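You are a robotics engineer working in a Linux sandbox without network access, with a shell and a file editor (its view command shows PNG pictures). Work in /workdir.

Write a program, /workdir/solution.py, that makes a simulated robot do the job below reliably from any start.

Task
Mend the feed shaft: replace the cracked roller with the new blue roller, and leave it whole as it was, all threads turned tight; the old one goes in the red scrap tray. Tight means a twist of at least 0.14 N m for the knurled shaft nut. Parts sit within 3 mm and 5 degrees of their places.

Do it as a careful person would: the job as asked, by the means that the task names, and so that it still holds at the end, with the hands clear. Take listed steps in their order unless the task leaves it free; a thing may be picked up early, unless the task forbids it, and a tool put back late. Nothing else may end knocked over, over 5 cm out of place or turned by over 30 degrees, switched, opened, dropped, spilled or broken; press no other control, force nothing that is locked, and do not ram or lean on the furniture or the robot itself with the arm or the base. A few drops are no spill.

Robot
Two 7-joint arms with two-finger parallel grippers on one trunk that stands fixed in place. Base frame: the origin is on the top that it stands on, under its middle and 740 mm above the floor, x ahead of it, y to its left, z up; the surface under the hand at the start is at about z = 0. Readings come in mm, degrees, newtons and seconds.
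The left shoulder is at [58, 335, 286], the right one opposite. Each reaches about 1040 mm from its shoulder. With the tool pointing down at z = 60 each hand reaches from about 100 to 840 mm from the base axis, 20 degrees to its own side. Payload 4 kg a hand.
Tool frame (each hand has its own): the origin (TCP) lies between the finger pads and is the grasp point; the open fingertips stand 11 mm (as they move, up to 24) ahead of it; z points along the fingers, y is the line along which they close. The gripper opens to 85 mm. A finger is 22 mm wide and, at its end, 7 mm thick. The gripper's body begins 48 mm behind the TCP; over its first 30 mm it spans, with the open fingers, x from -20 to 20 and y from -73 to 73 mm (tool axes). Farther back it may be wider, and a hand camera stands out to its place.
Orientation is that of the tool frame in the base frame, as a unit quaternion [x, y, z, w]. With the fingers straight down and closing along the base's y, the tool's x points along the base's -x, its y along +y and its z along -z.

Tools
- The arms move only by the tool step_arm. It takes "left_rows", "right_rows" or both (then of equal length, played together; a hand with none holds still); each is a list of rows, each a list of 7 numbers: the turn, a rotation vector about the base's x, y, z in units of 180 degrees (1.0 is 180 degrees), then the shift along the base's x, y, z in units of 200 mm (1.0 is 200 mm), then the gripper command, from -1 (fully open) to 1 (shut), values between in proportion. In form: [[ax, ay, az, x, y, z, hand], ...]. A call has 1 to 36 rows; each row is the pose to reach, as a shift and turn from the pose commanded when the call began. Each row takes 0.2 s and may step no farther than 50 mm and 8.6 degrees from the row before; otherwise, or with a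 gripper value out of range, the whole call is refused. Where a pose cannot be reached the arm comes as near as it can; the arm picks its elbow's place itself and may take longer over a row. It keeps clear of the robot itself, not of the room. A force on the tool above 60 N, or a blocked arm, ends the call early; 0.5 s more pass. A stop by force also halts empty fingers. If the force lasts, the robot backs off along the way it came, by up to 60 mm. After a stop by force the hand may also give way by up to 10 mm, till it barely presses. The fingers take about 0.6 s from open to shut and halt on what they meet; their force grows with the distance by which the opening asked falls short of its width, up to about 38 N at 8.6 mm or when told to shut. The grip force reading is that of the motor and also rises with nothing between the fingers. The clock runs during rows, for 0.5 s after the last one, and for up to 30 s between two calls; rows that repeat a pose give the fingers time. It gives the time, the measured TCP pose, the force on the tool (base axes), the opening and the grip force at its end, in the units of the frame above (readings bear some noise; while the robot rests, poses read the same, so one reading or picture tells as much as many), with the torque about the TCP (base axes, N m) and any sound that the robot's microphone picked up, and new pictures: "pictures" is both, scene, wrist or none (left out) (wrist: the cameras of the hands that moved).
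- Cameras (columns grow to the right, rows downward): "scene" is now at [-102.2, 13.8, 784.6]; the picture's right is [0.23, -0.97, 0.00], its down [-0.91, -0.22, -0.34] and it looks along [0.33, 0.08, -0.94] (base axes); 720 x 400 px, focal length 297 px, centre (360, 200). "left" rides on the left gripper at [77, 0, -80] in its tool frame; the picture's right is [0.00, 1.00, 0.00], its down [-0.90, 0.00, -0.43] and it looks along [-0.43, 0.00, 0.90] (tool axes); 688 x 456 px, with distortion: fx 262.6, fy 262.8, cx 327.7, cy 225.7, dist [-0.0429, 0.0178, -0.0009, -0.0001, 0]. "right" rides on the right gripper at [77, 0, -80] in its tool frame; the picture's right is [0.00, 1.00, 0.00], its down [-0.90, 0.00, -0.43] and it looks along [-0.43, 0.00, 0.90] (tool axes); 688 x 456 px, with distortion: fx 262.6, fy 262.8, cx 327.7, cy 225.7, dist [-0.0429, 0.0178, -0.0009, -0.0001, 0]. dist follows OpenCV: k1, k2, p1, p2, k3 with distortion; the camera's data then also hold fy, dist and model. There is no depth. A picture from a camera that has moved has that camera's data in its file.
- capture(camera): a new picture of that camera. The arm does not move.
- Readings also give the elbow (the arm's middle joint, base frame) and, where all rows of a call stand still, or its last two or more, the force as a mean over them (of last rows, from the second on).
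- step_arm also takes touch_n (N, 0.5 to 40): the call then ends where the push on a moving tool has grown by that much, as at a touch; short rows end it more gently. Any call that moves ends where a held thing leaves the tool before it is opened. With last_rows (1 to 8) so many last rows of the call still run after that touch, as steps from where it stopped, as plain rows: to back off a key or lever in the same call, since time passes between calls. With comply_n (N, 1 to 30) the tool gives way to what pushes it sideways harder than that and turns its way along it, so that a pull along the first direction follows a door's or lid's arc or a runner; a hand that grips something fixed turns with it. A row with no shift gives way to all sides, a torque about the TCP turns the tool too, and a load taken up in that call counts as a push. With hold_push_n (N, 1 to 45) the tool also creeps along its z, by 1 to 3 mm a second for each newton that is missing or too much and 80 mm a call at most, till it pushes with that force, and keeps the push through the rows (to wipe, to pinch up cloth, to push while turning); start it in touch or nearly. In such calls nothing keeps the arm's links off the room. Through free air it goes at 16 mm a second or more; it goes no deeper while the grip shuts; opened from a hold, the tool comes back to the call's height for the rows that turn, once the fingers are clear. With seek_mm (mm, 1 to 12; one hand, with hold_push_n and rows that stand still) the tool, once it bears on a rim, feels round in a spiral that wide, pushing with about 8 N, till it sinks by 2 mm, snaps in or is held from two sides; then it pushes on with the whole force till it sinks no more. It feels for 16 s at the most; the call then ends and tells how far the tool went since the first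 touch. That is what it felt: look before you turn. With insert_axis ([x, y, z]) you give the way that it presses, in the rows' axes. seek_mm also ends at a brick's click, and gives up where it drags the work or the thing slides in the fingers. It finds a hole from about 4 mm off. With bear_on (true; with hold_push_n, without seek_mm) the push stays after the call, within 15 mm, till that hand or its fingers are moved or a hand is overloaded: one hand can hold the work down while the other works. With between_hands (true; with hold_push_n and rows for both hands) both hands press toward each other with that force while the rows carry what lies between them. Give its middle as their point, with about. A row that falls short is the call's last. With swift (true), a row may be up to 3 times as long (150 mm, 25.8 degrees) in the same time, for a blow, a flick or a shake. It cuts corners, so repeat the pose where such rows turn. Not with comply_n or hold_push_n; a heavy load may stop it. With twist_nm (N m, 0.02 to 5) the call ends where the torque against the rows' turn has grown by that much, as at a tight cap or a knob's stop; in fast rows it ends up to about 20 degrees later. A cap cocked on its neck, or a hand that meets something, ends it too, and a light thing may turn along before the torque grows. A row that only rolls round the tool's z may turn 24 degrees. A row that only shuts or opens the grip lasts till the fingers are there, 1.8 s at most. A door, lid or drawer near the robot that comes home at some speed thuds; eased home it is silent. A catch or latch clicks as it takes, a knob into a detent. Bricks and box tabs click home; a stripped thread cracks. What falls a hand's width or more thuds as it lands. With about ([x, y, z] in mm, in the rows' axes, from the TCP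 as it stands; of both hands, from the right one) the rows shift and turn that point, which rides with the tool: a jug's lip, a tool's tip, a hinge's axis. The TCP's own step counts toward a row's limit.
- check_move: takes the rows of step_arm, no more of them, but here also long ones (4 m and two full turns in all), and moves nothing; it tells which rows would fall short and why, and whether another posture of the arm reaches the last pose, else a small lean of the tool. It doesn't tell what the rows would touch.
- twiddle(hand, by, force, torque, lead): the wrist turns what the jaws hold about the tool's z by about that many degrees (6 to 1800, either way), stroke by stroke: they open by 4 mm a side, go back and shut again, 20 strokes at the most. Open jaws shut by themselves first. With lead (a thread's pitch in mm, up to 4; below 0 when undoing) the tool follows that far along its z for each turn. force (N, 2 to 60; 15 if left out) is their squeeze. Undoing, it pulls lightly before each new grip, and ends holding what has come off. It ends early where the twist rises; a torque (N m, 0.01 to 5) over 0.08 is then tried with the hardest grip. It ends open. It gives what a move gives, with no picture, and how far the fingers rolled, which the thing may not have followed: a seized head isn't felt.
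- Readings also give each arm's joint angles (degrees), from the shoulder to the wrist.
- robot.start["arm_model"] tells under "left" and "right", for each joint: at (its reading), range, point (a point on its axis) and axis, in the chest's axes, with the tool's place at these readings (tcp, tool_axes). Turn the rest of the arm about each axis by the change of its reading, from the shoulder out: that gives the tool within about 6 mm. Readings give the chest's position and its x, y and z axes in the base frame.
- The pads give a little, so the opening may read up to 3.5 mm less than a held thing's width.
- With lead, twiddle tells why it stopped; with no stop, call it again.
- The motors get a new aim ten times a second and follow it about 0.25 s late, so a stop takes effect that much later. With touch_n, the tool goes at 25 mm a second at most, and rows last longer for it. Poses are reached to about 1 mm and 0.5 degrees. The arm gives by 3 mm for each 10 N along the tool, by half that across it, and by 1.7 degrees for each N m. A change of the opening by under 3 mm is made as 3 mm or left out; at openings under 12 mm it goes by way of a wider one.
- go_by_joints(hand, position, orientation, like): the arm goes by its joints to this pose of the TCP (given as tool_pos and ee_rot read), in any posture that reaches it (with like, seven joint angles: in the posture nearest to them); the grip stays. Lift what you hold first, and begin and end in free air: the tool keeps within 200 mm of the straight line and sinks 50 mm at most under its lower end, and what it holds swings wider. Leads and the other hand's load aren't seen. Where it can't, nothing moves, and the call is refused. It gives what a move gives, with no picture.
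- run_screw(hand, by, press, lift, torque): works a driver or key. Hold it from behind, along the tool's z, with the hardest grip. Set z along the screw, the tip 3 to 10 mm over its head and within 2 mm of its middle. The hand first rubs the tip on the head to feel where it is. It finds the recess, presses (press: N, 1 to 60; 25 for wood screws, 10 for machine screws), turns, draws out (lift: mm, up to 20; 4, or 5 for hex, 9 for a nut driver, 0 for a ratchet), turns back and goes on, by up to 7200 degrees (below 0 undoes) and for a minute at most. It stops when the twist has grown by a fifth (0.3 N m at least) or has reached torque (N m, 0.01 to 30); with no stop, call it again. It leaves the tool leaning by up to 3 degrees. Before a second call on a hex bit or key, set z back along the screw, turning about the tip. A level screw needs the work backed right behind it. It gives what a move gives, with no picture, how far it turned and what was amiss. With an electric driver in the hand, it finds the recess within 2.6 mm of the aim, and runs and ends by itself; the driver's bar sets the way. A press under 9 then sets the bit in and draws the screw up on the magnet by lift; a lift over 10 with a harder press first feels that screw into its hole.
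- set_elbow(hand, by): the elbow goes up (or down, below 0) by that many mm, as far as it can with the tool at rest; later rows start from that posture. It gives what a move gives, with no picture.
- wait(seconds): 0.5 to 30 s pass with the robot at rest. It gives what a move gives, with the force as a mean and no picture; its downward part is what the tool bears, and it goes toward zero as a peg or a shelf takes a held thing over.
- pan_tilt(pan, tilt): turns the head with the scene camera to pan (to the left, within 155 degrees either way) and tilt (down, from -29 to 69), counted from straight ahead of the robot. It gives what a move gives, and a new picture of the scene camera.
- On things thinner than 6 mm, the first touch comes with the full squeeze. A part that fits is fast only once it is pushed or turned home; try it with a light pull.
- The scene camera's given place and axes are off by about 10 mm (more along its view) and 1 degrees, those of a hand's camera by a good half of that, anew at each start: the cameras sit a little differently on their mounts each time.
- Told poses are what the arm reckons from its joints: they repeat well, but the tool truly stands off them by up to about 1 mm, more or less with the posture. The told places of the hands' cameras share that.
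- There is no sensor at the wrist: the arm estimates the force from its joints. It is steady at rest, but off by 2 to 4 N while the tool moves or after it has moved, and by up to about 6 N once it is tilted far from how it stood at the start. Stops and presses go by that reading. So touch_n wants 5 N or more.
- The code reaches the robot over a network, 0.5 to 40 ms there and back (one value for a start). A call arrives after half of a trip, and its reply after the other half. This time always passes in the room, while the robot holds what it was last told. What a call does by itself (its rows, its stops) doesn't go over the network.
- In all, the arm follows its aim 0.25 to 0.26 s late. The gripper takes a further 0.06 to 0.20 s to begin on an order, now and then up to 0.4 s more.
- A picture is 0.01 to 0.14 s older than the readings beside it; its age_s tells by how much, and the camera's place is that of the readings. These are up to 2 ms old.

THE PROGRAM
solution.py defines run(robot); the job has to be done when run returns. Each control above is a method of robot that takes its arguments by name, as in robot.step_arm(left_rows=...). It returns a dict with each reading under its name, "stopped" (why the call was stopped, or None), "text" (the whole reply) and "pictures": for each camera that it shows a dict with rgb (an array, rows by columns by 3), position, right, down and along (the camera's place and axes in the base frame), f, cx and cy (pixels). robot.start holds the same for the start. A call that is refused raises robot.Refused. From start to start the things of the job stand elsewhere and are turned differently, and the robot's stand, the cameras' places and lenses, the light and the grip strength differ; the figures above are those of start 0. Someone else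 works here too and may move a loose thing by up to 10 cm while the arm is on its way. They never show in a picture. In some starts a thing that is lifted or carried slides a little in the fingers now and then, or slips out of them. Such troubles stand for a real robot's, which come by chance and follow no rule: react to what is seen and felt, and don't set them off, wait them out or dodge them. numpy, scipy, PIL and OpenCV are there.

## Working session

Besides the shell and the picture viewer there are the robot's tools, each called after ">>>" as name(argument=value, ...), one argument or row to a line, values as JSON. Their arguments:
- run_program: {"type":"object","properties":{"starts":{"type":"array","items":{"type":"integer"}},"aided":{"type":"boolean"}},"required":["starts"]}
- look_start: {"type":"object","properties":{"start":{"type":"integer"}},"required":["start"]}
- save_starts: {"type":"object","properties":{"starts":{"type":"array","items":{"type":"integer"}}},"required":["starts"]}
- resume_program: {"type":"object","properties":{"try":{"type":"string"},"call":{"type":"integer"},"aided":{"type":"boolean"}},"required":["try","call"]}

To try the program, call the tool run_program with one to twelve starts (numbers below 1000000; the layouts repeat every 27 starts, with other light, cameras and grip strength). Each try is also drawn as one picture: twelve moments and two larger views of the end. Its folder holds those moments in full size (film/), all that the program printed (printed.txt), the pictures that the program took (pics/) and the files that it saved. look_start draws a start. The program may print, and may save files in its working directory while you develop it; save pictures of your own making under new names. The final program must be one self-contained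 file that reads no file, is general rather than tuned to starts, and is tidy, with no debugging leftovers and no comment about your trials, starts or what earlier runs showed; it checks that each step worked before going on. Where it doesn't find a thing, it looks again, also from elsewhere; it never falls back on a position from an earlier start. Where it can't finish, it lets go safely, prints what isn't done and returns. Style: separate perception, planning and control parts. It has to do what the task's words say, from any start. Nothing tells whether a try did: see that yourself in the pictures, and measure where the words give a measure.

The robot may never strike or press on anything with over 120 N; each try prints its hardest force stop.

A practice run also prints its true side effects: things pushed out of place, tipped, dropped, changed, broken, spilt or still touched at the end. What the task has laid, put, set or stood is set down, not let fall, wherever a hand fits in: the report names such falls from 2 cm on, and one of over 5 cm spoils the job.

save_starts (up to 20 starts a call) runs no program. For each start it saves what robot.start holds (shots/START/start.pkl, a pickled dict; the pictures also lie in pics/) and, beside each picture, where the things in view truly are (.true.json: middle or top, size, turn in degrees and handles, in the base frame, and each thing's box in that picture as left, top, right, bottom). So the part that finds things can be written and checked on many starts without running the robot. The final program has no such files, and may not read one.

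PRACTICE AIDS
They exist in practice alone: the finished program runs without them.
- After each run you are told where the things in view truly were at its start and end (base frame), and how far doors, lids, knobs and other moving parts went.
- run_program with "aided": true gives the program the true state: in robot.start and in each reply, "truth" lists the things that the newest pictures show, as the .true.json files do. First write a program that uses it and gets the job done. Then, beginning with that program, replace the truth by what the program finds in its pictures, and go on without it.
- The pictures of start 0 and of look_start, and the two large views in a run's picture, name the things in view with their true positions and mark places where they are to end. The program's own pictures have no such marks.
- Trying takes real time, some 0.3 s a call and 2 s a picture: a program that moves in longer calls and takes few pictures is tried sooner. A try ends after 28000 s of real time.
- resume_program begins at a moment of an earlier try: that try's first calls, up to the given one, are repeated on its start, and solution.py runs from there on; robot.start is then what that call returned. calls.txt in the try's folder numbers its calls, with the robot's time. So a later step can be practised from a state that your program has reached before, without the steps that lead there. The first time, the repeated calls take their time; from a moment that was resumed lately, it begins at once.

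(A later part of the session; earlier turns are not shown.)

```bash
cd /workdir; ls; ls src dev; wc -l src/*; cat dev/build.sh; cat src/a_model.py
```

```text
dev
pics
runs
shots
solution.py
src
start0
summ.py
dev:
base.py
base2.py
build.sh
c1.py
c2.py
c3.py
c4.py
c5.py
c6.py
c7.py
col.py
cs.py
drop.py
drop2.py
e1.py
e2.py
e3.py
e4.py
e5.py
e6.py
feas.py
held.py
held2.py
kin.py
ld.py
mc.py
mont.py
mount0.npy
p1.py
p2.py
p3.py
p4.py
q1.py
q2.py
quiet.py
r1.py
r2.py
s1.py
s2.py
s3.py
s4.py
scene.py
short.sh
show.py
sub.py
t1.py
t10.py
t11.py
t2.py
t3.py
t4.py
t5.py
t6.py
t7.py
t8.py
t9.py
tail.py
torque.py
tr.sh
util.py
x1.py
x2.py
x3.py
x4.py

src:
a_model.py
b_perception.py
c_planning.py
d_control.py
e_job.py
  392 src/a_model.py
  492 src/b_perception.py
  316 src/c_planning.py
  185 src/d_control.py
  565 src/e_job.py
 1950 total
#!/bin/sh
cd /workdir; cat src/[a-e]_*.py "$@" > solution.py; python3 -c "import ast;ast.parse(open('solution.py').read())"; python3 -m pyflakes solution.py 2>/dev/null; wc -l solution.py
"""Mend the feed shaft: swap the cracked roller for the spare blue one.

The nut is unscrewed, the parts above the cracked roller are stood on the table, the cracked
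roller is set in the scrap tray, and the shaft is built up again with the spare in its place.

The file has five parts: model, perception, planning, control and the job itself.
Lengths are in mm and angles in degrees, in the base frame.

A pose of a hand is an array (x, y, z, azimuth, tilt): the place of its grip point, the
direction in which its camera stands out, and how far its wrist leans that way.
"""
from contextlib import contextmanager
from dataclasses import dataclass, replace
from functools import cached_property
from itertools import combinations, product
from typing import Optional

import cv2
import numpy as np
from scipy.optimize import least_squares
from scipy.spatial.transform import Rotation

# ======================================================================================
# Model: the things of the job, the robot's shape and reach, and what stands where
# ======================================================================================


@dataclass(frozen=True)
class Part:
    """A ring that sits on the shaft."""
    name: str
    colour: str
    diameter: float
    height: float
    seat: float            # height of its underside when it is in its place
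    finger_gap: float      # the fingertips stay this far above its underside
    hub: float = 0.0       # radius of its white hub, if it has one


NUT = Part("shaft nut", "steel", 28, 12, 171, 2.5)
PULLEY = Part("belt pulley", "green", 34, 12, 158, 2.5)
BUSH = Part("brass bush", "brass", 18, 14, 144, 2.5)
ROLLER = Part("upper roller", "blue", 30, 24, 120, 5, hub=9.8)
SPACER = Part("long spacer", "black", 16, 34, 86, 7)
CRACKED = Part("cracked roller", "grey", 30, 24, 62, 4, hub=9.8)
SPARE = Part("new roller", "blue", 30, 24, 62, 4, hub=9.8)
STACK = (CRACKED, SPACER, ROLLER, BUSH, PULLEY, NUT)

BORE = 4.2                                  # radius of every part's bore
SHAFT_TOP = 183.0
SHAFT_SHOULDER = 169.0                      # where the threaded end widens to the plain shaft
THREAD_START = 178.5                        # the nut's underside as it rests on the thread
PITCH = 1.25
THREAD_TURNS = 6.3
TABLE = np.array([655.0, 355.0])            # half length, half width
PLATE = np.array([50.0, 35.0, 8.0])         # the same, and the height
TRAY = np.array([65.0, 50.0, 30.0])
TRAY_FLOOR = 4.0
LEAFLET = np.array([210.0, 96.5, 265.0])    # with its stand
LEAFLET_LEAN = 142.0                        # how far the card's top stands behind its foot

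HANDS = ("left", "right")
GRIP_AHEAD = 16.0                           # from the TCP along the fingers to the grip point
FOREARM_ROLL = 120.0                        # beyond this the wrist is bent the wrong way round
UP = np.array([0.0, 0.0, 1.0])


def wrap(angle):
    return (angle + 180) % 360 - 180


def heading(angle):
    """Level unit vectors in these directions."""
    a = np.radians(angle)
    return np.stack([np.cos(a), np.sin(a), np.zeros_like(a)], -1)


def unit(v):
    return v / np.maximum(np.linalg.norm(v, axis=-1, keepdims=True), 1e-9)


def grid(*axes):
    """Every combination of the axes' values, one to a row."""
    return np.stack(np.meshgrid(*map(np.atleast_1d, axes), indexing="ij"), -1).reshape(-1, len(axes)).astype(float)


def placed(places, points):
    """Points of a thing's own frame, with the thing at each of the places (x, y, yaw)."""
    p = np.asarray(places, float)[..., None, :]
    return (p * [1, 1, 0] + points[:, :1] * heading(p[..., 2]) + points[:, 1:2] * heading(p[..., 2] + 90)
            + points[:, 2:] * UP)


def local(points, place):
    """Points in the frame of a thing at the place (x, y, yaw)."""
    return (points - [place[0], place[1], 0]) @ np.stack([heading(place[2]), heading(place[2] + 90), UP], -1)


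def tool_frames(poses):
    """The TCP and the tool's axes (as columns) at each pose."""
    poses = np.asarray(poses, float)
    out, tilt = heading(poses[..., 3]), np.radians(poses[..., 4:5])
    x = out * np.cos(tilt) - UP * np.sin(tilt)
    z = -out * np.sin(tilt) - UP * np.cos(tilt)
    return poses[..., :3] - GRIP_AHEAD * z, np.stack([x, np.cross(z, x), z], -1)


def pose_of(tcp, axes):
    """The inverse of tool_frames."""
    angles = np.arctan2([axes[0, 1], -axes[2, 0]], [-axes[1, 1], -axes[2, 2]])
    return np.r_[tcp + GRIP_AHEAD * axes[:, 2], np.degrees(angles)]


def fingertip_reach(opening):
    """How far the fingertips stand ahead of the grip point."""
    return np.interp(opening, [0, 28, 34, 42, 60, 85], [24.3, 24, 23.4, 22.4, 19.5, 11]) - GRIP_AHEAD


def fingertip_depth(opening, tilt):
    """How far the fingertips' lowest corner is under the grip point."""
    return fingertip_reach(opening) * np.cos(np.radians(tilt)) + 11 * abs(np.sin(np.radians(tilt)))


def hand_balls(opening):
    """Balls (x, y, z, radius in the tool frame) that cover the camera and the wrist, and the fingers."""
    tip, half, knuckle = fingertip_reach(opening) + GRIP_AHEAD, opening / 2, 39 + 0.17 * opening
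    balls = [(84, 0, -88, 22), (55, 0, -108, 14), (52, 22, -152, 26), (52, -22, -152, 26), (0, 0, -70, 21),
             (-42, 0, -97, 17), (0, 0, -118, 40), (0, 0, -165, 46), (0, 0, -215, 46), (0, 0, -262, 46), (0, 0, -310, 56)]
    finger = [(7, half + 3.5, tip - 4, 4.5), (-7, half + 3.5, tip - 4, 4.5), (0, half + 6, tip - 18, 11),
              (0, half + 11, tip - 36, 14), (0, (half + knuckle) / 2 + 5, tip - 58, 19),
              (0, knuckle, -64, 20), (0, 22, -80, 21)]
    return np.array(balls, float), np.array([(x, side * y, z, r) for side in (1, -1) for x, y, z, r in finger])


@dataclass
class Hold:
    """How a part sits in the jaws.

    When the tool has this tilt, the part is upright; or it lies level, with its axis `lying`
    degrees from the hand's azimuth. The middle of its underside is then `out` from the grip
    point toward the camera's side, and `below` under it. A hold that is not `sure` will do to
    set the part down, but not to meet the shaft.
    """
    part: Part
    tilt: float
    out: float
    below: float
    lying: Optional[float] = None
    sure: bool = True

    @classmethod
    def usual(cls, part, tilt):
        return cls(part, tilt, 0.0, part.finger_gap + fingertip_depth(part.diameter, tilt))

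    @classmethod
    def level(cls, part, tilt, lying):
        """A hold on a part that lies on its side: across it if `lying` is 0, by its ends if it is 90, else askew."""
        hold = cls(part, tilt, 0.0, 0.0, lying)
        hold.below = max(2.5 + fingertip_depth(hold.width, tilt), part.diameter / 2)
        if hold.can_right:      # toward the end that will be up, but with the part's middle still between the pads
            cos, sin, _ = heading(abs(tilt))
            most = (fingertip_reach(hold.width) - 2 - (hold.below - part.diameter / 2) * cos) / sin
            hold.out = -np.sign(tilt) * min(cls.usual(part, hold.righted().tilt).below - part.height / 2, most)
        return hold

    @property
    def width(self):
        return float(np.abs(heading(self.lying or 0)) @ [self.part.diameter, self.part.height, 0])

    def fits(self, width):
        """Whether jaws that have shut at this width hold the part. One that is taken askew may square up in them."""
        least = min(self.part.diameter, self.part.height) if (self.lying or 0) % 90 else self.width
        return least - 5 < width < self.width + 2.5

    @property
    def opening(self):
        """The jaws' opening for coming at the part or letting it go."""
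        return self.width + 14

    @property
    def can_right(self):
        """Whether a quarter turn of the wrist stands the lying part up, with the hand clear of the table."""
        return self.lying == 0 and abs(self.tilt) >= 30

    def righted(self):
        """The same hold after that quarter turn."""
        side, part = np.sign(self.tilt), self.part
        return Hold(part, self.tilt - 90 * side, side * (self.below - part.diameter / 2),
                    part.height / 2 - side * self.out, sure=False)

    def pose(self, xy, z, azimuth):
        """The hand's pose that has the part over xy with its underside at z."""
        x, y, _ = np.r_[xy[:2], 0] - self.out * heading(azimuth)
        return np.array([x, y, z + self.below, azimuth, self.tilt])

    def base(self, pose):
        """The middle of the part's underside, with the hand at a pose of the hold's tilt."""
        return pose[:3] + self.out * heading(pose[3]) - self.below * UP

    def ball(self, pose):
        """A ball (x, y, z, radius) round the part."""
        *xy, z = self.base(pose)
        return np.r_[Rest(xy, z, self.lying).centre(self.part), np.hypot(self.part.diameter, self.part.height) / 2 + 3]


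@dataclass
class Rest:
    """Where a part is: how high its underside, and the direction of its axis if it lies on its side."""
    xy: np.ndarray
    floor: float = 0.0
    lying: Optional[float] = None
    on_shaft: bool = False

    def centre(self, part):
        return np.r_[self.xy, self.floor + (part.height if self.lying is None else part.diameter) / 2]

    def axis(self):
        return UP if self.lying is None else heading(self.lying)


class Linkage:
    """An arm's reach, reckoned with its elbow straight up."""

    def __init__(self, start, hand):
        model, chest = start["arm_model"][hand], np.array(start["chest axes"])
        points = start["chest position"] + np.array(list(model["point"]) + [model["tcp"]]) @ chest
        self.shoulder = np.r_[points[0, :2], points[1, 2]]
        self.upper, self.fore, self.tool = (np.linalg.norm(points[j] - points[j + 2]) for j in (1, 3, 5))
        self.limits = np.abs(model["range"]).max(1)
        self.limits[4] = FOREARM_ROLL
        self.roll_sign = np.sign(np.subtract(model["point"][6], model["tcp"]) @ model["axis"][6])

    def solve(self, poses):
        """The joint angles, the elbow, the wrist, and the room in degrees to the nearest joint limit."""
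        tcp, axes = tool_frames(poses)
        wrist = tcp - self.tool * axes[..., 2]
        x, y, z = np.moveaxis(wrist - self.shoulder, -1, 0)
        radius, swing = np.hypot(x, y), np.degrees(np.arctan2(y, x))
        cosine = (radius ** 2 + z ** 2 - self.upper ** 2 - self.fore ** 2) / (2 * self.upper * self.fore)
        bend = np.arccos(np.clip(cosine, -1, 1))
        lean = np.arctan2(radius, z) - np.arctan2(self.fore * np.sin(bend), self.upper + self.fore * np.cos(bend))
        forearm = tool_frames(np.stack([x, y, z, swing, np.degrees(lean + bend)], -1))[1] * [1, -1, -1]
        m = np.swapaxes(forearm, -1, -2) @ axes
        angles = np.degrees(np.stack([np.radians(swing), lean, 0 * lean, bend, np.arctan2(m[..., 1, 2], m[..., 0, 2]),
                                      np.arccos(np.clip(m[..., 2, 2], -1, 1)),
                                      np.arctan2(m[..., 2, 1], m[..., 2, 0])], -1))
        elbow = self.shoulder + self.upper * (heading(swing) * np.sin(lean)[..., None] + UP * np.cos(lean)[..., None])
        bends = angles[..., [3, 5]].min(-1) - 20
        room = np.minimum.reduce([(self.limits - np.abs(angles)).min(-1), bends, (radius - 100) / 4])
        return angles, elbow, wrist, room

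    def unwound(self, poses, last_joint=0.0):
        """The same poses, their azimuths counted so that the last joint never has to pass its end."""
        poses = np.array(poses, float)
        middle = self.solve(poses)[0][..., 0] + self.roll_sign * last_joint
        poses[..., 3] = middle + wrap(poses[..., 3] - middle)
        return poses


def to_post(points, xy, radius, top):
    """Signed distance to an upright cylinder; the next two do the same for a box and a rod."""
    out = np.hypot(points[..., 0] - xy[0], points[..., 1] - xy[1]) - radius
    above = points[..., 2] - top
    return np.hypot(np.maximum(out, 0), np.maximum(above, 0)) + np.minimum(np.maximum(out, above), 0)


def to_box(points, place, size, bottom=-50.0):
    p = local(points, place)
    x, y = np.abs(p[..., 0]) - size[0], np.abs(p[..., 1]) - size[1]
    z = np.maximum(p[..., 2] - size[2], bottom - p[..., 2])
    outside = np.sqrt(np.maximum(x, 0) ** 2 + np.maximum(y, 0) ** 2 + np.maximum(z, 0) ** 2)
    return outside + np.minimum(np.maximum(np.maximum(x, y), z), 0)


def to_rod(points, a, b, radius):
    a, along = np.asarray(a, float), np.subtract(b, a)
    share = np.clip((points - a) @ along / (along @ along), 0, 1)
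    return np.linalg.norm(points - a - share[..., None] * along, axis=-1) - radius


class World:
    """What stands where, as far as it is known. Places are (x, y, yaw)."""

    def __init__(self, linkages):
        self.linkages = linkages
        self.table = self.shaft = self.tray = self.leaflet = None
        self.rests = {}         # part: Rest, unless it is held or lost
        self.last_seen = {}     # part: xy, where to begin looking for it
        self.arms = {}          # hand: (elbow, TCP, tool axes)

    def on_shaft(self, height):
        return Rest(self.shaft[:2], height, on_shaft=True)

    def is_next_on_shaft(self, part):
        """Whether the shaft is built up just to this part's seat."""
        tops = [known.seat + known.height for known, rest in self.rests.items() if rest.on_shaft]
        return abs(max(tops, default=SPARE.seat) - part.seat) < 2

    def beneath(self, part):
        """The two largest parts close under this one on the shaft, which help to make it out."""
        rest = self.rests[part]
        lower = [known for known, at in self.rests.items() if at.on_shaft and 0 < rest.floor - at.floor < 60]
        return sorted(lower, key=lambda known: -known.diameter)[:2] if rest.on_shaft else []

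    def may_lean(self, part, rest):
        """Whether a part at this rest is so close to another thing that it may be propped on it."""
        return self.distance(np.r_[rest.xy, rest.floor + 4], (part, *HANDS)) < part.diameter / 2

    def shift(self, by):
        """Move all that is known by this much in x and y."""
        for place in (self.table, self.shaft, self.tray, self.leaflet):
            place[:2] += by
        for rest in self.rests.values():
            rest.xy = self.shaft[:2] if rest.on_shaft else rest.xy + by
        self.last_seen = {part: xy + by for part, xy in self.last_seen.items()}

    def distance(self, points, skip=()):
        """Signed distance to the nearest thing, leaving out the parts, hands or names in `skip`."""
        found = [self._to_mast(points), self._to_leaflet(points), self._to_wall(points)]
        if "tray" not in skip:
            inside = to_box(points, self.tray, [TRAY[0] - 3, TRAY[1] - 3, 500], TRAY_FLOOR - 20)
            found.append(np.maximum(to_box(points, self.tray, TRAY), -inside))
        if "plate" not in skip:
            found.append(to_box(points, self.shaft, PLATE))
        if "shaft" not in skip:
            found += [to_post(points, self.shaft, 27, 46), to_post(points, self.shaft, 8, SHAFT_TOP)]
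        for part, rest in self.rests.items():
            if part not in skip and not (rest.on_shaft and "shaft" in skip):
                radius = part.diameter / 2 if rest.lying is None else np.hypot(part.diameter, part.height) / 2
                found.append(to_post(points, rest.xy, radius, 2 * rest.centre(part)[2] - rest.floor))
        for hand, linkage in self.linkages.items():
            found += [to_post(points, linkage.shoulder, 48, 290),
                      to_rod(points, linkage.shoulder - 36 * UP, linkage.shoulder, 64)]
            if hand not in skip:
                elbow, tcp, axes = self.arms[hand]
                wrist = tcp - linkage.tool * axes[:, 2]
                found += [to_rod(points, linkage.shoulder, elbow, 55), to_rod(points, elbow, wrist, 50),
                          to_rod(points, wrist, tcp - 100 * axes[:, 2], 60),
                          np.linalg.norm(points - tcp - axes @ [15, 0, -60], axis=-1) - 100]
        return np.minimum.reduce(found)

    def arm_balls(self):
        """Balls (x, y, z, radius) along both arms, from their feet to their wrists."""
        centres = []
        for hand, linkage in self.linkages.items():
            elbow, tcp, axes = self.arms[hand]
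            joints = [linkage.shoulder * [1, 1, 0], linkage.shoulder, elbow, tcp - linkage.tool * axes[:, 2]]
            centres += [np.linspace(a, b, 12) for a, b in zip(joints, joints[1:])]
        return np.insert(np.vstack(centres), 3, 48, axis=1)

    def inside_table(self, points):
        """How far within the table's edge the points lie."""
        return (TABLE - np.abs(local(points, self.table)[..., :2])).min(-1)

    def floor(self, points):
        """The height of what a part would stand on at these points."""
        low = points * [1, 1, 0]
        return np.select([to_box(low, self.tray, TRAY) < 0, to_box(low, self.shaft, PLATE) < 0],
                         [TRAY_FLOOR, PLATE[2]], 0.0)

    def table_points(self, step, edge):
        """A grid over the table's top that keeps `edge` from its rim."""
        x, y = (np.arange(edge - half, half - edge, step) for half in TABLE)
        return placed(self.table, grid(x, y, 0))

    def open_table(self, camera, hand):
        """The nearest points of bare table that this hand's camera should have in its picture."""
        points = self.table_points(18, 30)
        points = points[camera.frames(points) & (self.distance(points, HANDS) > 20)]
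        points = points[np.argsort(np.linalg.norm(points - camera.position, axis=-1))[:300]]
        return points[self.in_sight(camera.position, points, (hand,))]

    def in_sight(self, eye, points, skip=()):
        """Whether no known thing stands between the eye and each of the points."""
        rays = eye + np.linspace(0.1, 0.98, 40)[:, None, None] * (points - eye)
        return self.distance(rays, skip).min(0) > 0

    @staticmethod
    def _to_mast(points):
        return np.minimum.reduce([to_post(points, (0, 0), 48, 85), to_box(points, (-20, 0, 0), (102, 32, 114), 86),
                                  to_rod(points, (0, 0, 110), (-115, 0, 650), 22)])

    def _to_leaflet(self, points):
        """The card's place is less certain toward its top, so a margin grows with the height."""
        normal = unit(np.array([0, -LEAFLET[2], LEAFLET_LEAN]))
        face = (local(points, self.leaflet) + [0, LEAFLET[1], 0]) @ normal
        return np.maximum(face, to_box(points, self.leaflet, LEAFLET)) - np.clip(points[..., 2] / 6, 0, 8)

    def _to_wall(self, points):
        """Walls may stand at the table's ends and at its edge behind the leaflet."""
        p = local(points, self.table)
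        return np.minimum(TABLE[0] - np.abs(p[..., 0]), TABLE[1] - p[..., 1]) - 10
```

```bash
cd /workdir; cat src/d_control.py
```

```text
# ======================================================================================
# Control: one arm's moves, grip and camera
# ======================================================================================

ROW_TURN, ROW_ROLL = 7.2, 21.0      # degrees in one row: any turn, and a pure roll of the wrist
CALL_ROWS = 30


class Setback(Exception):
    """A step did not work out, but can be tried again."""


class Slip(Setback):
    """The held part has left the fingers."""


class Unfinished(Exception):
    """The job cannot be finished."""


class Arm:
    """Moves a hand through poses, keeping track of the pose that the robot was last told."""

    def __init__(self, robot, hand, world):
        self.robot, self.hand, self.world = robot, hand, world
        self.opening = 85.0     # as told; 0 is shut
        self.hold = None
        self.mount = None       # the error of its camera's mount, once measured
        self._note(robot.start)
        self._adopt_reading()
        camera = Camera.of(robot.start["pictures"][hand])
        self._camera = Camera(camera.lens, (camera.position - self.tcp) @ self.axes, self.axes.T @ camera.axes)

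    @property
    def pose(self):
        """The pose as told."""
        return self.world.linkages[self.hand].unwound(pose_of(self.tcp, self.axes), self._reading("joint angles")[6])

    @property
    def measured(self):
        """The pose as read."""
        pose = pose_of(self.read_tcp, self.read_axes)
        pose[3] = self.pose[3] + wrap(pose[3] - self.pose[3])
        return pose

    @property
    def twist(self):
        """The torque on the hand about the vertical, in N m."""
        return self._reading("moment")[2]

    def move(self, poses, step=40.0, touch=None):
        """Go straight through the poses, `step` a row. Tells whether a touch of that force ended it."""
        path = [self.pose]
        for pose in np.reshape(poses, (-1, 5)):
            change = pose - path[-1]
            count = max(np.linalg.norm(change[:3]) / step, np.linalg.norm(change[3:]) / ROW_TURN, 1)
            path += list(between(path[-1], pose, int(np.ceil(count))))
        path = np.array(path[1:] + path[-1:] * (step > 10))
        for first in range(0, len(path), CALL_ROWS):
            start = self.tcp
            if self._play(*tool_frames(path[first:first + CALL_ROWS]), **({"touch_n": touch} if touch else {})):
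                if touch is None:
                    raise Setback(f"the {self.hand} arm was stopped on its way")
                if np.linalg.norm((path[-1] - path[0])[:2]) < 0.1 and np.linalg.norm((self.tcp - start)[:2]) < 4:
                    self.tcp, self.axes = np.r_[tool_frames(path[-1])[0][:2], self.tcp[2]], tool_frames(path[-1])[1]
                return True
        if np.linalg.norm(self.read_tcp - self.tcp) > 12:
            self._adopt_reading()
            raise Setback(f"the {self.hand} arm fell short")
        return False

    def shift(self, by, step, touch=None):
        return self.move(self.pose + np.r_[by, 0, 0], step, touch)

    def settle(self, pose):
        """Go to a pose in free air, and make up for what the readings say is missing."""
        self.move(pose, step=15)
        for _ in range(2):
            if np.linalg.norm((self.measured - pose)[:2]) > 0.8:
                self._adopt_reading()
                self.move(pose, step=5)

    def resync(self):
        """In free air: take the readings as the pose told, if the two have drifted apart."""
        error = np.abs(self.measured - self.pose)
        if error[:3].max() > 1.6 or error[3:].max() > 1.2 or abs(self.read_axes[2, 1] - self.axes[2, 1]) > 0.02:
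            self._adopt_reading()

    def jaws(self, opening):
        self.opening = opening
        self._play(self.tcp[None], self.axes[None])

    def roll(self, by, rise, opening):
        """Set the jaws, then roll the wrist, rising a little."""
        share = np.linspace(0, 1, int(np.ceil(abs(by) / ROW_ROLL)) + 1)[int(opening == self.opening):, None]
        self.opening, up = opening, -self.axes[:, 2]
        axes = Rotation.from_rotvec(share * by * up, degrees=True).as_matrix() @ self.axes
        if self._play(self.tcp + share * rise * up, axes):
            raise Setback(f"the {self.hand} wrist was stopped")

    def seek(self, width):
        """Feel round, pressing down. Tells whether the held part sank; if not, the hand has to be lifted clear."""
        height = self.read_tcp[2]
        stopped = self._play(np.tile(self.tcp, (3, 1)), np.tile(self.axes, (3, 1, 1)),
                             hold_push_n=8, seek_mm=width, insert_axis=[0, 0, -1])
        self._adopt_reading()
        return stopped or self.read_tcp[2] < height - 20

    def wobble(self):
        """Rock the held part about its underside while pressing lightly, to work it over an edge."""
        phase = np.radians(45 * np.arange(17))
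        turns = np.stack([1.5 * np.cos(phase), 1.5 * np.sin(phase), 6 * np.sin(phase / 2)], -1)
        turns = Rotation.from_rotvec(np.vstack([turns, np.zeros(3)]), degrees=True).as_matrix()
        pivot = self.hold.base(self.pose)
        self._play(pivot + turns @ (self.tcp - pivot) - 2.5 * UP, turns @ self.axes)

    def right_wrist(self):
        """If the wrist has come to be bent the wrong way round, turn it over, high above the table."""
        joints = self._reading("joint angles")
        if joints[5] < 0 or abs(joints[4]) > FOREARM_ROLL:
            self.move(np.r_[self.pose[:2], LEAFLET[2] + 130, self.pose[3:]])
            tcp, axes = tool_frames(np.r_[self.pose[:3], self.world.linkages[self.hand].solve(self.pose)[0][0], 0])
            try:
                self._note(self.robot.go_by_joints(hand=self.hand, position=tcp.tolist(), like=[*joints[:4], 0, 90, 0],
                                                   orientation=Rotation.from_matrix(axes).as_quat().tolist()))
            except self.robot.Refused:
                raise Setback(f"the {self.hand} wrist cannot be turned over") from None
            self._adopt_reading()

    def can_follow(self, poses):
        """Whether the robot reckons that the hand can go through these poses."""
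        path = [self.pose]
        for pose in poses:
            path += list(between(path[-1], pose, int(np.linalg.norm((pose - path[-1])[3:]) / 45) + 1))
        reply = self.robot.check_move(**{f"{self.hand}_rows": self._rows(*tool_frames(path[1:]))})
        return "would fall short" not in reply["text"]

    def camera_at(self, pose):
        tcp, axes = tool_frames(pose)
        return Camera(self._camera.lens, tcp + axes @ self._camera.position, axes @ self._camera.axes)

    def look(self, at_held=False):
        """A view from the hand's camera. A held part counts as being in the way, unless the look is meant for it."""
        picture = self.robot.capture(camera=self.hand)["pictures"][self.hand]
        camera = Camera.of(picture) if self.mount is None else Camera.of(picture).remounted(self.mount)
        balls = hand_balls(self.width)[1]
        balls[:, :3] = self.read_tcp + balls[:, :3] @ self.read_axes.T
        if self.hold and not at_held:
            balls = np.vstack([balls, self.hold.ball(self.measured)])
        return View(picture, camera, self.world.open_table(camera, self.hand), balls)

    def _reading(self, name):
        return np.array(self._reply[f"{self.hand}_{name}"], float)

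    def _note(self, reply):
        self._reply = reply
        self.read_tcp = self._reading("tool_pos")
        self.read_axes = Rotation.from_quat(self._reading("ee_rot")).as_matrix()
        self.width = float(self._reading("grip_width"))
        self.world.arms[self.hand] = (self._reading("elbow"), self.read_tcp, self.read_axes)

    def _adopt_reading(self):
        self.tcp, self.axes = self.read_tcp, self.read_axes

    def _rows(self, tcps, axes):
        turns = Rotation.from_matrix(axes @ self.axes.T).as_rotvec(degrees=True)
        for i in range(1, len(turns)):
            if np.linalg.norm(turns[i] - turns[i - 1]) > 180:
                turns[i] -= 360 * unit(turns[i])
        return np.c_[turns / 180, (tcps - self.tcp) / 200, np.full(len(tcps), 1 - 2 * self.opening / 85)].tolist()

    def _play(self, tcps, axes, **options):
        """One call of step_arm. Tells whether it was stopped early."""
        self._note(self.robot.step_arm(**{f"{self.hand}_rows": self._rows(tcps, axes)}, **options))
        self.tcp, self.axes = tcps[-1], axes[-1]
        stopped = self._reply["stopped"]
        if stopped:
            self._adopt_reading()
        if self.hold and (not self.hold.fits(self.width) or "left the tool" in (stopped or "")):
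            part, self.hold = self.hold.part, None
            self.world.last_seen[part] = self.measured[:2]
            raise Slip(f"the {part.name} has slipped from the fingers")
        return bool(stopped)
```

```bash
cd /workdir; cat src/e_job.py
```

```text
# ======================================================================================
# The job
# ======================================================================================

STEPS = ([(part, "table") for part in (NUT, PULLEY, BUSH, ROLLER, SPACER)] + [(CRACKED, "tray")]
         + [(part, "shaft") for part in (SPARE, SPACER, ROLLER, BUSH, PULLEY, NUT)])
ATTEMPTS = 24
MOUNT_VIEWS = 5
SLIDE = 1.3                         # a part that has slid farther in the fingers is set down and taken anew
LIGHT_GRIP = NUT.diameter - 4.5     # the opening at which the fingers turn the nut, but slip once it is seated
AIMED_TWIST, LEAST_TWIST = 0.3, 0.22    # in N m: enough over the 0.14 asked for to allow for the reading's error


class Job:
    """Takes the parts to their goals one by one, checking each step and trying again after a setback."""

    def __init__(self, robot):
        self.robot = robot
        self.world = World({hand: Linkage(robot.start, hand) for hand in HANDS})
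        self.planner = Planner(self.world)
        self.arms = {hand: Arm(robot, hand, self.world) for hand in HANDS}
        self.arm = None         # the one at work
        self.way = None         # the approach that it is on, if it is not at the height for travel
        self.gripped_at = None  # where its camera saw the held part when it took it
        self.slides = []        # the parts that were seen to have slid in the fingers
        self.settled = set()    # the parts that a hand has put where they are; the nut only once it is tight
        self.steps = list(STEPS)

    def run(self):
        self.survey()
        while self.steps:
            self.deliver(*self.steps[0])
            self.steps.pop(0)
            if not self.steps and not self.is_at(CRACKED, "tray"):
                self.steps.append((CRACKED, "tray"))
        self.withdraw()

    def deliver(self, part, goal):
        for _ in range(ATTEMPTS):
            try:
                self.ascend()
                if self.arm.hold is None:
                    self.take_stock(part)
                    if not self.is_at(part, goal):
                        self.fetch(part, goal)
                        self.ascend()
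                if self.arm.hold:
                    self.put(goal)
                if self.is_at(part, goal):
                    return
            except Setback as setback:
                print(f"Trying again: {setback}.")
        raise Unfinished(f"the {part.name} could not be brought to the {goal}")

    def take_stock(self, part):
        """Make sure that the places of the shaft, the spare and this part are known."""
        if all(arm.mount is None for arm in self.arms.values()):
            self.measure_shaft()
        for needed in (SPARE, part):
            if needed not in self.world.rests:
                self.search(needed)

    def is_at(self, part, goal):
        rest = self.world.rests.get(part)
        if rest is None or rest.on_shaft != (goal == "shaft"):
            return False
        return goal == "table" or (part in self.settled and (goal == "shaft" or rest.floor == TRAY_FLOOR))

    @contextmanager
    def trying(self, hand, pose):
        """Have the planner shun this pose if what is done there meets with a setback."""
        try:
            yield
        except Setback as setback:
            if not isinstance(setback, Slip):
                self.planner.failed.append((hand, pose))
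            raise

    # ---- finding things ----

    def survey(self):
        """Find the fixed things with the head's camera, and choose the hand to begin with."""
        views, ahead = [], grid(np.arange(100, 300, 10), np.arange(-250, 250, 10), 0)
        for turn in (-25, 25, 0, -70, 70):
            pan = float(np.clip(self.robot.start["head pan, tilt"][0] + turn, -150, 150))
            picture = self.robot.pan_tilt(pan=pan, tilt=69)["pictures"]["scene"]
            views.insert(0, View(picture, Camera.of(picture), ahead, self.world.arm_balls()))
            if len(views) >= 3 and survey(views, self.world):
                break
        else:
            raise Unfinished("the shaft, the tray and the leaflet were not all found")
        spare = glimpse_spare(views[0], self.world)
        if spare is not None:
            self.world.last_seen[SPARE] = spare
        self.arm = self.arms[self.planner.first_hand()]

    def measure_shaft(self):
        """Correct the survey from close by, and with that the mount of the hand's camera."""
        arm, world = self.arm, self.world
        ways = self.planner.approaches(arm.hand, Hold.usual(NUT, 0), world.rests[NUT])
        azimuth = min(ways, key=lambda way: way.cost).azimuth if ways else arm.pose[3]
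        high = np.r_[world.shaft[:2], LEAFLET[2]]
        for view in self.views_from(self.planner.viewpoints(arm.hand, arm.camera_at, high, azimuth, 5)):
            xy = find_shaft_top(view, world)
            if xy is not None:
                break
        else:
            raise Unfinished("the hand's camera does not find the shaft")
        world.shift(xy - world.shaft[:2])
        views, xy = self.calibrate(NUT, self.viewpoints_of(NUT, azimuth))
        world.shift(xy - world.shaft[:2])
        refine_survey(views, world)

    def calibrate_second_hand(self, wanted):
        """Measure the mount of the camera on a part that it can view from close by, near the one that is wanted."""
        rests, shoulder, choices = self.world.rests, self.world.linkages[self.arm.hand].shoulder, []
        for part, rest in rests.items():
            x, y = rest.xy - shoulder[:2]
            poses = self.viewpoints_of(part, np.degrees(np.arctan2(y, x))) if part is wanted or not rest.on_shaft else []
            if len(poses) == MOUNT_VIEWS:
                cost = (min(pose[2] for pose in poses) - rest.centre(part)[2] + 100 * (rest.lying is not None)
                        + np.linalg.norm(rest.xy - rests[wanted].xy) / 20)
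                choices.append((cost, part, poses))
        if not choices:
            raise Setback(f"the {self.arm.hand} camera has no part to be measured on")
        _, part, poses = min(choices, key=lambda choice: choice[0])
        xy = self.calibrate(part, poses)[1]
        if not rests[part].on_shaft:
            rests[part].xy = xy

    def viewpoints_of(self, part, azimuth):
        rest = self.world.rests[part]
        top = np.r_[rest.xy, 2 * rest.centre(part)[2] - rest.floor]
        return self.planner.viewpoints(self.arm.hand, self.arm.camera_at, top, azimuth, MOUNT_VIEWS)

    def calibrate(self, part, poses):
        """Measure the mount of the hand's camera by viewing a part from these poses. Gives the views and its xy."""
        arm = self.arm
        if poses and abs(poses[-1][3] - arm.pose[3]) < abs(poses[0][3] - arm.pose[3]):
            poses.reverse()
        views = list(self.views_from(poses))
        result = fit_mount(views, self.world, part)
        if result is None:
            self.planner.failed += [(arm.hand, pose) for pose in poses]
            if views and not self.world.rests[part].on_shaft:
                self.look_again(part)
            raise Setback(f"the {arm.hand} camera could not be measured on the {part.name}")
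        arm.mount, xy = result
        return views, xy

    def views_from(self, poses):
        """Look from each of these poses that the hand can get to."""
        for pose in poses:
            try:
                with self.trying(self.arm.hand, pose):
                    self.travel(pose, 85)
            except Setback as setback:
                print(f"Leaving out a view: {setback}.")
            else:
                yield self.arm.look()

    def notice_changes(self, view):
        """Bring the places of the tray and the loose parts up to date, as far as the view has them."""
        world = self.world
        if tray_has_moved(view, world):
            place, fit = find_tray(view, world)
            if fit > GOOD_FIT:
                world.tray = place
        for part, rest in list(world.rests.items()):
            if not rest.on_shaft and has_gone(view, world, part):
                self.relocate(view, part)

    def relocate(self, view, part):
        """Look for a part that is not where it was; if this view does not show it, it counts as lost."""
        self.world.last_seen[part] = self.world.rests.pop(part).xy
        rest = find_part(view, self.world, part, self.world.last_seen[part])
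        if rest:
            self.world.rests[part] = rest

    def look_again(self, part):
        """Give a part that may be moving the time to come to rest, and find it anew."""
        self.robot.wait(seconds=1.5)
        self.relocate(self.arm.look(), part)

    def search(self, part):
        """Look over the shaft and the table, beginning where the part was last seen, till it is found."""
        world = self.world
        near = world.last_seen.get(part, world.shaft[:2])
        self.robot.wait(seconds=2)
        if part in world.last_seen and self.look_on_shaft(part):
            return
        points = world.table_points(25, 10)
        points = points[world.distance(points + 15 * UP, (*HANDS, "tray", "plate")) > 10] + 10 * UP
        weights = 1 / (1 + (np.linalg.norm(points[:, :2] - near, axis=-1) / 120) ** 3)
        for looks in range(24):
            arms = [arm for arm in self.arms.values() if arm is self.arm or arm.mount is not None or looks >= 4]
            offers = [(*self.planner.lookout(arm.hand, arm.camera_at, arm.pose, points, weights), arm) for arm in arms]
            pose, _, self.arm = max(offers, key=lambda offer: offer[1] * (3 if offer[2] is self.arm else 1))
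            if pose is None:
                break
            for view in self.views_from([pose]):
                self.notice_changes(view)
                rest = find_part(view, world, part)
                if rest and self.confirm(part, rest):
                    return
                weights[in_view(view, world, points)] *= 0.02
        raise Unfinished(f"the {part.name} was not found")

    def confirm(self, part, rest):
        """Take a closer look at what seems to be the part. Tells whether it is."""
        arm, world = self.arm, self.world
        world.rests[part] = rest
        poses = self.planner.viewpoints(arm.hand, arm.camera_at, rest.centre(part) + 30 * UP, arm.pose[3], 1)
        for view in self.views_from(poses):
            self.relocate(view, part)
        return part in world.rests

    def look_on_shaft(self, part):
        """See whether a part that was lost at the shaft has slid down it."""
        arm, world = self.arm, self.world
        if np.linalg.norm(world.last_seen[part] - world.shaft[:2]) > 25 or not world.is_next_on_shaft(part):
            return False
        ways = self.planner.approaches(arm.hand, Hold.usual(NUT, 0), world.on_shaft(NUT.seat))
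        if not ways:
            return False
        self.travel(min(ways, key=lambda way: way.cost + abs(way.azimuth - arm.pose[3]) / 10).poses[0], 85)
        height = find_on_shaft(arm.look(), world, part)
        if height is not None:
            world.rests[part] = world.on_shaft(height)
        return height is not None

    # ---- getting about ----

    def travel(self, pose, opening=None):
        """Take the working hand to a pose in free air, with the other arm out of its way."""
        arm = self.arm
        arm.resync()
        self.make_way(between(arm.pose, pose, 5))
        if opening is not None:
            arm.opening = opening
        route = self.planner.route(arm.hand, arm.pose, pose, max(arm.opening, arm.width))
        if route is None or not arm.can_follow(route):
            arm.right_wrist()
            raise Setback(f"there is no free way for the {arm.hand} arm")
        for leg in route:
            arm.move(leg)

    def make_way(self, poses):
        """Move the idle arm aside, if the working one would come near it at these poses."""
        idle = self.arms[other(self.arm.hand)]
        idle.resync()
        for pose in self.planner.retreats(idle.hand, idle.pose, poses):
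            route = self.planner.route(idle.hand, idle.pose, pose, idle.width)
            if route and idle.can_follow(route):
                for leg in route:
                    idle.move(leg)
                return

    def begin(self, way, opening=None):
        """Go to the top of an approach, and make sure that the hand can get down it."""
        top = way.poses[0]
        sweep = [way.poses[-1] + [0, 0, 0, side * way.stroke, 0] for side in (-1, 1) if way.stroke]
        self.make_way(np.vstack([between(self.arm.pose, top, 5), way.poses, *sweep]))
        self.travel(top, opening)
        if not self.arm.can_follow([*way.poses[1:], *sweep]):
            raise Setback(f"the {way.hand} arm cannot get down to the {way.hold.part.name}'s place from this side")
        self.way = way

    def ascend(self):
        """Go back up the approach that the hand is on."""
        arm, way = self.arm, self.way
        if way is None:
            return
        if arm.hold is None and arm.opening < way.hold.opening:
            arm.jaws(way.hold.opening)
        if way.rest.on_shaft:
            clear = SHAFT_TOP + 5 + way.hold.below - arm.pose[2]
            if arm.hold and clear > 0 and arm.shift(clear * UP, 5, touch=25):
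                raise Setback(f"the {way.hold.part.name} sticks on the shaft")
            arm.shift(max(TRAVEL - arm.pose[2], 0) * UP, 20)
        else:
            above = way.poses[way.poses[:, 2] > arm.pose[2] + 1]
            self.way = replace(way, poses=above[:-1])       # should the arm be blocked, it cuts the corner next time
            arm.move(above[::-1], step=30)
        self.way = None

    # ---- taking a part ----

    def fetch(self, part, goal):
        way = self.planner.pickup(part, goal, self.arm.hand, {hand: arm.pose[3] for hand, arm in self.arms.items()})
        if way is None:
            raise Unfinished(f"no hand can get at the {part.name}")
        self.arm = self.arms[way.hand]
        with self.trying(way.hand, way.poses[-1]):
            if self.arm.mount is None:
                self.calibrate_second_hand(part)
                return
            self.begin(way, way.hold.opening)
            if way.rest.on_shaft:
                self.take_from_shaft(way)
            else:
                self.take_from_table(way)

    def take_from_table(self, way):
        arm, part = self.arm, way.hold.part
        arm.move(way.poses[1:-2])
        self.aim(way, -3)
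        if arm.move(way.poses[-2:], step=5, touch=12):
            self.look_again(part)
            raise Setback(f"the fingers met something over the {part.name}")
        self.aim(way, -1)
        self.grasp(way)

    def aim(self, way, stage):
        """Look at the part from this stage of the approach, and move the approach and the hand onto it."""
        arm, part = self.arm, way.hold.part
        view = arm.look()
        rest, fit = refit(view, part, way.rest, 14 if stage < -1 else 6)
        if fit < POOR_FIT:
            self.look_again(part)
            raise Setback(f"the {part.name} is not where it was")
        self.world.rests[part] = rest
        self.notice_changes(view)
        way.poses[:, :2] += rest.xy - way.rest.xy
        if rest.lying is not None:
            way.poses[:, 3] += wrap(rest.lying - way.rest.lying)
        way.rest = rest
        if self.planner.room_along(way) < 0:
            raise Setback(f"there is no room for the hand at the {part.name}")
        if np.abs(arm.measured - way.poses[stage])[[0, 1, 3]].max() > 1:
            arm.settle(way.poses[stage])

    def grasp(self, way):
        """Shut the jaws on the part, and see how it sits in them."""
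        arm, part = self.arm, way.hold.part
        if arm.opening:
            arm.jaws(0)
        rest = self.world.rests.pop(part)
        self.settled.discard(part)
        if not way.hold.fits(arm.width):
            self.world.last_seen[part] = rest.xy
            raise Setback(f"the jaws shut at {arm.width:.0f} mm, which is not the {part.name}")
        arm.hold = way.hold
        self.gripped_at = None
        if not rest.on_shaft and rest.lying is None:
            view, pose = arm.look(at_held=True), arm.measured
            offset = refit(view, part, rest, 4)[0].xy - pose[:2]
            arm.hold = replace(way.hold, out=offset @ heading(pose[3])[:2], below=pose[2] - rest.floor,
                               sure=way.hold.sure and not self.world.may_lean(part, rest))
            self.gripped_at = fit_held(view, arm.hold, pose)

    def take_from_shaft(self, way):
        arm, part = self.arm, way.hold.part
        arm.move(way.poses[-1] + [0, 0, min(15, TRAVEL - way.poses[-1, 2]), 0, 0], step=15)
        if arm.move(way.poses[-1], step=5, touch=15):
            raise Setback(f"the fingers met something over the {part.name}")
        if part is NUT:
            self.unscrew(way)
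        self.grasp(way)

    def unscrew(self, way):
        """Undo the nut stroke by stroke, till a light pull lifts it."""
        arm, rest = self.arm, self.world.rests[NUT]
        for _ in range(int((THREAD_TURNS + 3) * 180 / way.stroke)):
            self.wind_back(way, -way.stroke)
            self.turn_nut(2 * way.stroke, 0)
            if rest.floor > THREAD_START - 0.8 * PITCH and not arm.shift(10 * UP, 2, touch=8):
                return
        raise Setback("the nut does not come off")

    def wind_back(self, way, to):
        """Let go of the nut and roll the wrist to the start of a stroke, this far from the approach's azimuth."""
        arm, rest = self.arm, self.world.rests[NUT]
        start = Hold.usual(NUT, 0).pose(rest.xy, rest.floor, way.azimuth + to)
        arm.roll(start[3] - arm.pose[3], 0, way.hold.opening)
        arm.resync()
        if np.abs(arm.pose - start).max() > 0.3:
            arm.move(start, step=5)

    def turn_nut(self, by, opening):
        """Grip the nut and turn it, following its thread."""
        rest = self.world.rests[NUT]
        height = np.clip(rest.floor + PITCH * by / 360, NUT.seat, THREAD_START)
        self.arm.roll(by, height - rest.floor, opening)
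        rest.floor = height
        if not Hold.usual(NUT, 0).fits(self.arm.width):
            self.world.last_seen[NUT] = self.world.rests.pop(NUT).xy
            raise Setback("the nut is not between the fingers")

    # ---- putting it down ----

    def put(self, goal):
        arm = self.arm
        way = self.planner.putdown(arm.hand, arm.hold, goal, arm.pose)
        if way is None:
            raise Unfinished(f"there is no place to put the {arm.hold.part.name}")
        arm.hold = way.hold
        with self.trying(way.hand, way.poses[-1]):
            self.begin(way)
            if not way.rest.on_shaft:
                self.set_down(way)
                return
        self.check_hold()
        if way.hold.part is NUT:
            self.screw_on(way)
        else:
            self.slide_on(way)

    def check_hold(self):
        """Make sure that the part sits in the jaws as when it was taken. Each time that it does not, allow more."""
        arm, part = self.arm, self.arm.hold.part
        if self.gripped_at is not None:
            slid = abs(fit_held(arm.look(at_held=True), arm.hold, arm.measured) - self.gripped_at)
            if slid > SLIDE * (1 + self.slides.count(part)):
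                self.slides.append(part)
                raise self.doubt_hold("has slid in the fingers")

    def doubt_hold(self, trouble):
        """The setback after which the held part is stood on the table and taken anew."""
        self.arm.hold = replace(self.arm.hold, sure=False)
        return Setback(f"the {self.arm.hold.part.name} {trouble}")

    def underside(self):
        """The height of the held part's underside."""
        return self.arm.hold.base(self.arm.measured)[2]

    def lower(self, height, touch):
        """Lower the held part till it bears on something, but not below this height. Tells whether it bears."""
        for _ in range(6):
            before = self.underside()
            if not self.arm.shift((height + self.arm.hold.below - self.arm.pose[2]) * UP, 2.8, touch):
                return False
            if self.underside() > before - 1:
                break
        return True

    def release(self, rest):
        hold, self.arm.hold = self.arm.hold, None
        self.world.rests[hold.part] = rest
        self.settled.add(hold.part)
        self.arm.jaws(hold.opening)

    def set_down(self, way):
        """Set the held part down on the table or in the tray."""
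        arm, part, floor = self.arm, way.hold.part, way.rest.floor
        self.check_spot(way)
        arm.move(way.poses[1:-2])
        if floor == TRAY_FLOOR:
            self.check_spot(way)
        arm.move(way.poses[-2], step=10, touch=10)
        if not self.lower(floor - 14, touch=5) or self.underside() > floor + 9:
            self.planner.taken.append(way.rest.xy)
            raise Setback(f"the {part.name} did not come to stand at the right height")
        self.release(replace(way.rest, xy=arm.hold.base(arm.measured)[:2]))
        arm.move(way.poses[-2:-4:-1], step=20)
        view = arm.look()
        self.notice_changes(view)
        if part in self.world.rests:
            rest, fit = refit(view, part, self.world.rests[part], 8)
            if fit > POOR_FIT and rest.lying is None:
                self.world.rests[part] = rest
            else:
                self.look_again(part)

    def check_spot(self, way):
        """Make sure that the tray is still there, or that the spot of the table is bare."""
        view = self.arm.look()
        self.notice_changes(view)
        if way.rest.floor == TRAY_FLOOR:
            if np.linalg.norm(self.world.tray[:2] - way.rest.xy) > 8:
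                raise Setback("the tray has been moved")
        elif not is_bare(view, np.r_[way.rest.xy, 0] + np.vstack([circle(r, 0) for r in (8, 20, 32)])):
            self.planner.taken.append(way.rest.xy)
            raise Setback("the spot for the part is not bare")

    def meet_shaft(self, way, depth):
        """Bring the held part's bore over the shaft's end, and down below this height, feeling for the way."""
        arm = self.arm
        for width in (4, 4, 5):
            arm.settle(arm.hold.pose(way.rest.xy, SHAFT_TOP + 7, way.azimuth))
            self.lower(SHAFT_SHOULDER - 7, touch=6)
            if (self.underside() < depth or arm.seek(width)) and self.underside() < depth:
                break
            arm.shift((SHAFT_TOP + 7 - self.underside()) * UP, 5)
        else:
            raise self.doubt_hold("does not go onto the shaft")
        if np.linalg.norm(arm.hold.base(arm.measured)[:2] - way.rest.xy) > (way.hold.part.diameter / 2 + BORE) / 2:
            raise self.doubt_hold("has missed the shaft")

    def slide_on(self, way):
        """Put the held part on the shaft and take it down to its seat."""
        part = way.hold.part
        self.meet_shaft(way, SHAFT_TOP - 7)
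        for _ in range(5):
            if not self.lower(part.seat - 12, touch=8):
                raise self.doubt_hold("finds no seat on the shaft")
            if self.underside() < part.seat + 6:
                self.release(self.world.on_shaft(part.seat))
                return
            self.arm.wobble()
        raise self.doubt_hold("does not go down to its seat")

    def screw_on(self, way):
        """Set the nut on its thread, run it down with a light grip, and tighten it."""
        arm, world = self.arm, self.world
        self.meet_shaft(way, THREAD_START + 2.5)
        arm.shift(-UP, 5)
        arm.hold, world.rests[NUT] = None, world.on_shaft(THREAD_START)
        self.turn_nut(-way.stroke, 0)
        for turns in (THREAD_TURNS, 0.7, 0.7, 0.7):
            for _ in range(int(np.ceil(turns * 180 / way.stroke))):
                self.wind_back(way, way.stroke)
                self.turn_nut(-2 * way.stroke, LIGHT_GRIP)
            if self.tighten(way) > LEAST_TWIST and self.tighten(way) > LEAST_TWIST:
                break
        else:
            raise Setback("the nut does not get tight")
        if find_on_shaft(arm.look(), world, NUT) == THREAD_START:
            world.rests[NUT].floor = THREAD_START
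            raise Setback("the nut has jammed above its seat")
        self.settled.add(NUT)

    def tighten(self, way):
        """Turn the nut in small steps, with the hardest grip, till it resists. Gives the twist felt on letting go."""
        arm = self.arm
        self.wind_back(way, way.stroke)
        slack = arm.twist
        for _ in range(16):
            self.turn_nut(-2.5, 0)
            if arm.twist - slack > AIMED_TWIST:
                break
        held = arm.twist
        arm.jaws(way.hold.opening)
        return held - arm.twist

    # ---- ending ----

    def withdraw(self):
        self.ascend()
        self.arm.shift(50 * UP, 30)

    def give_up(self, reason):
        """Put down what is held, clear the hands, and tell what is left to do."""
        try:
            if self.arm and self.arm.hold:
                self.ascend()
                self.put("table")
            if self.arm:
                self.ascend()
        except (Setback, Unfinished, self.robot.Refused) as trouble:
            print(f"The hand could not be cleared: {trouble}.")
        print(f"Not finished: {reason}.")
        print("Left to do: " + ", ".join(f"{part.name} to the {goal}" for part, goal in self.steps) + ".")


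def run(robot):
    job = Job(robot)
    try:
        job.run()
    except (Setback, Unfinished, robot.Refused) as reason:
        job.give_up(reason)
    else:
        print("Done: the new roller is on the shaft, the nut is tight, and the cracked roller is in the tray.")
```

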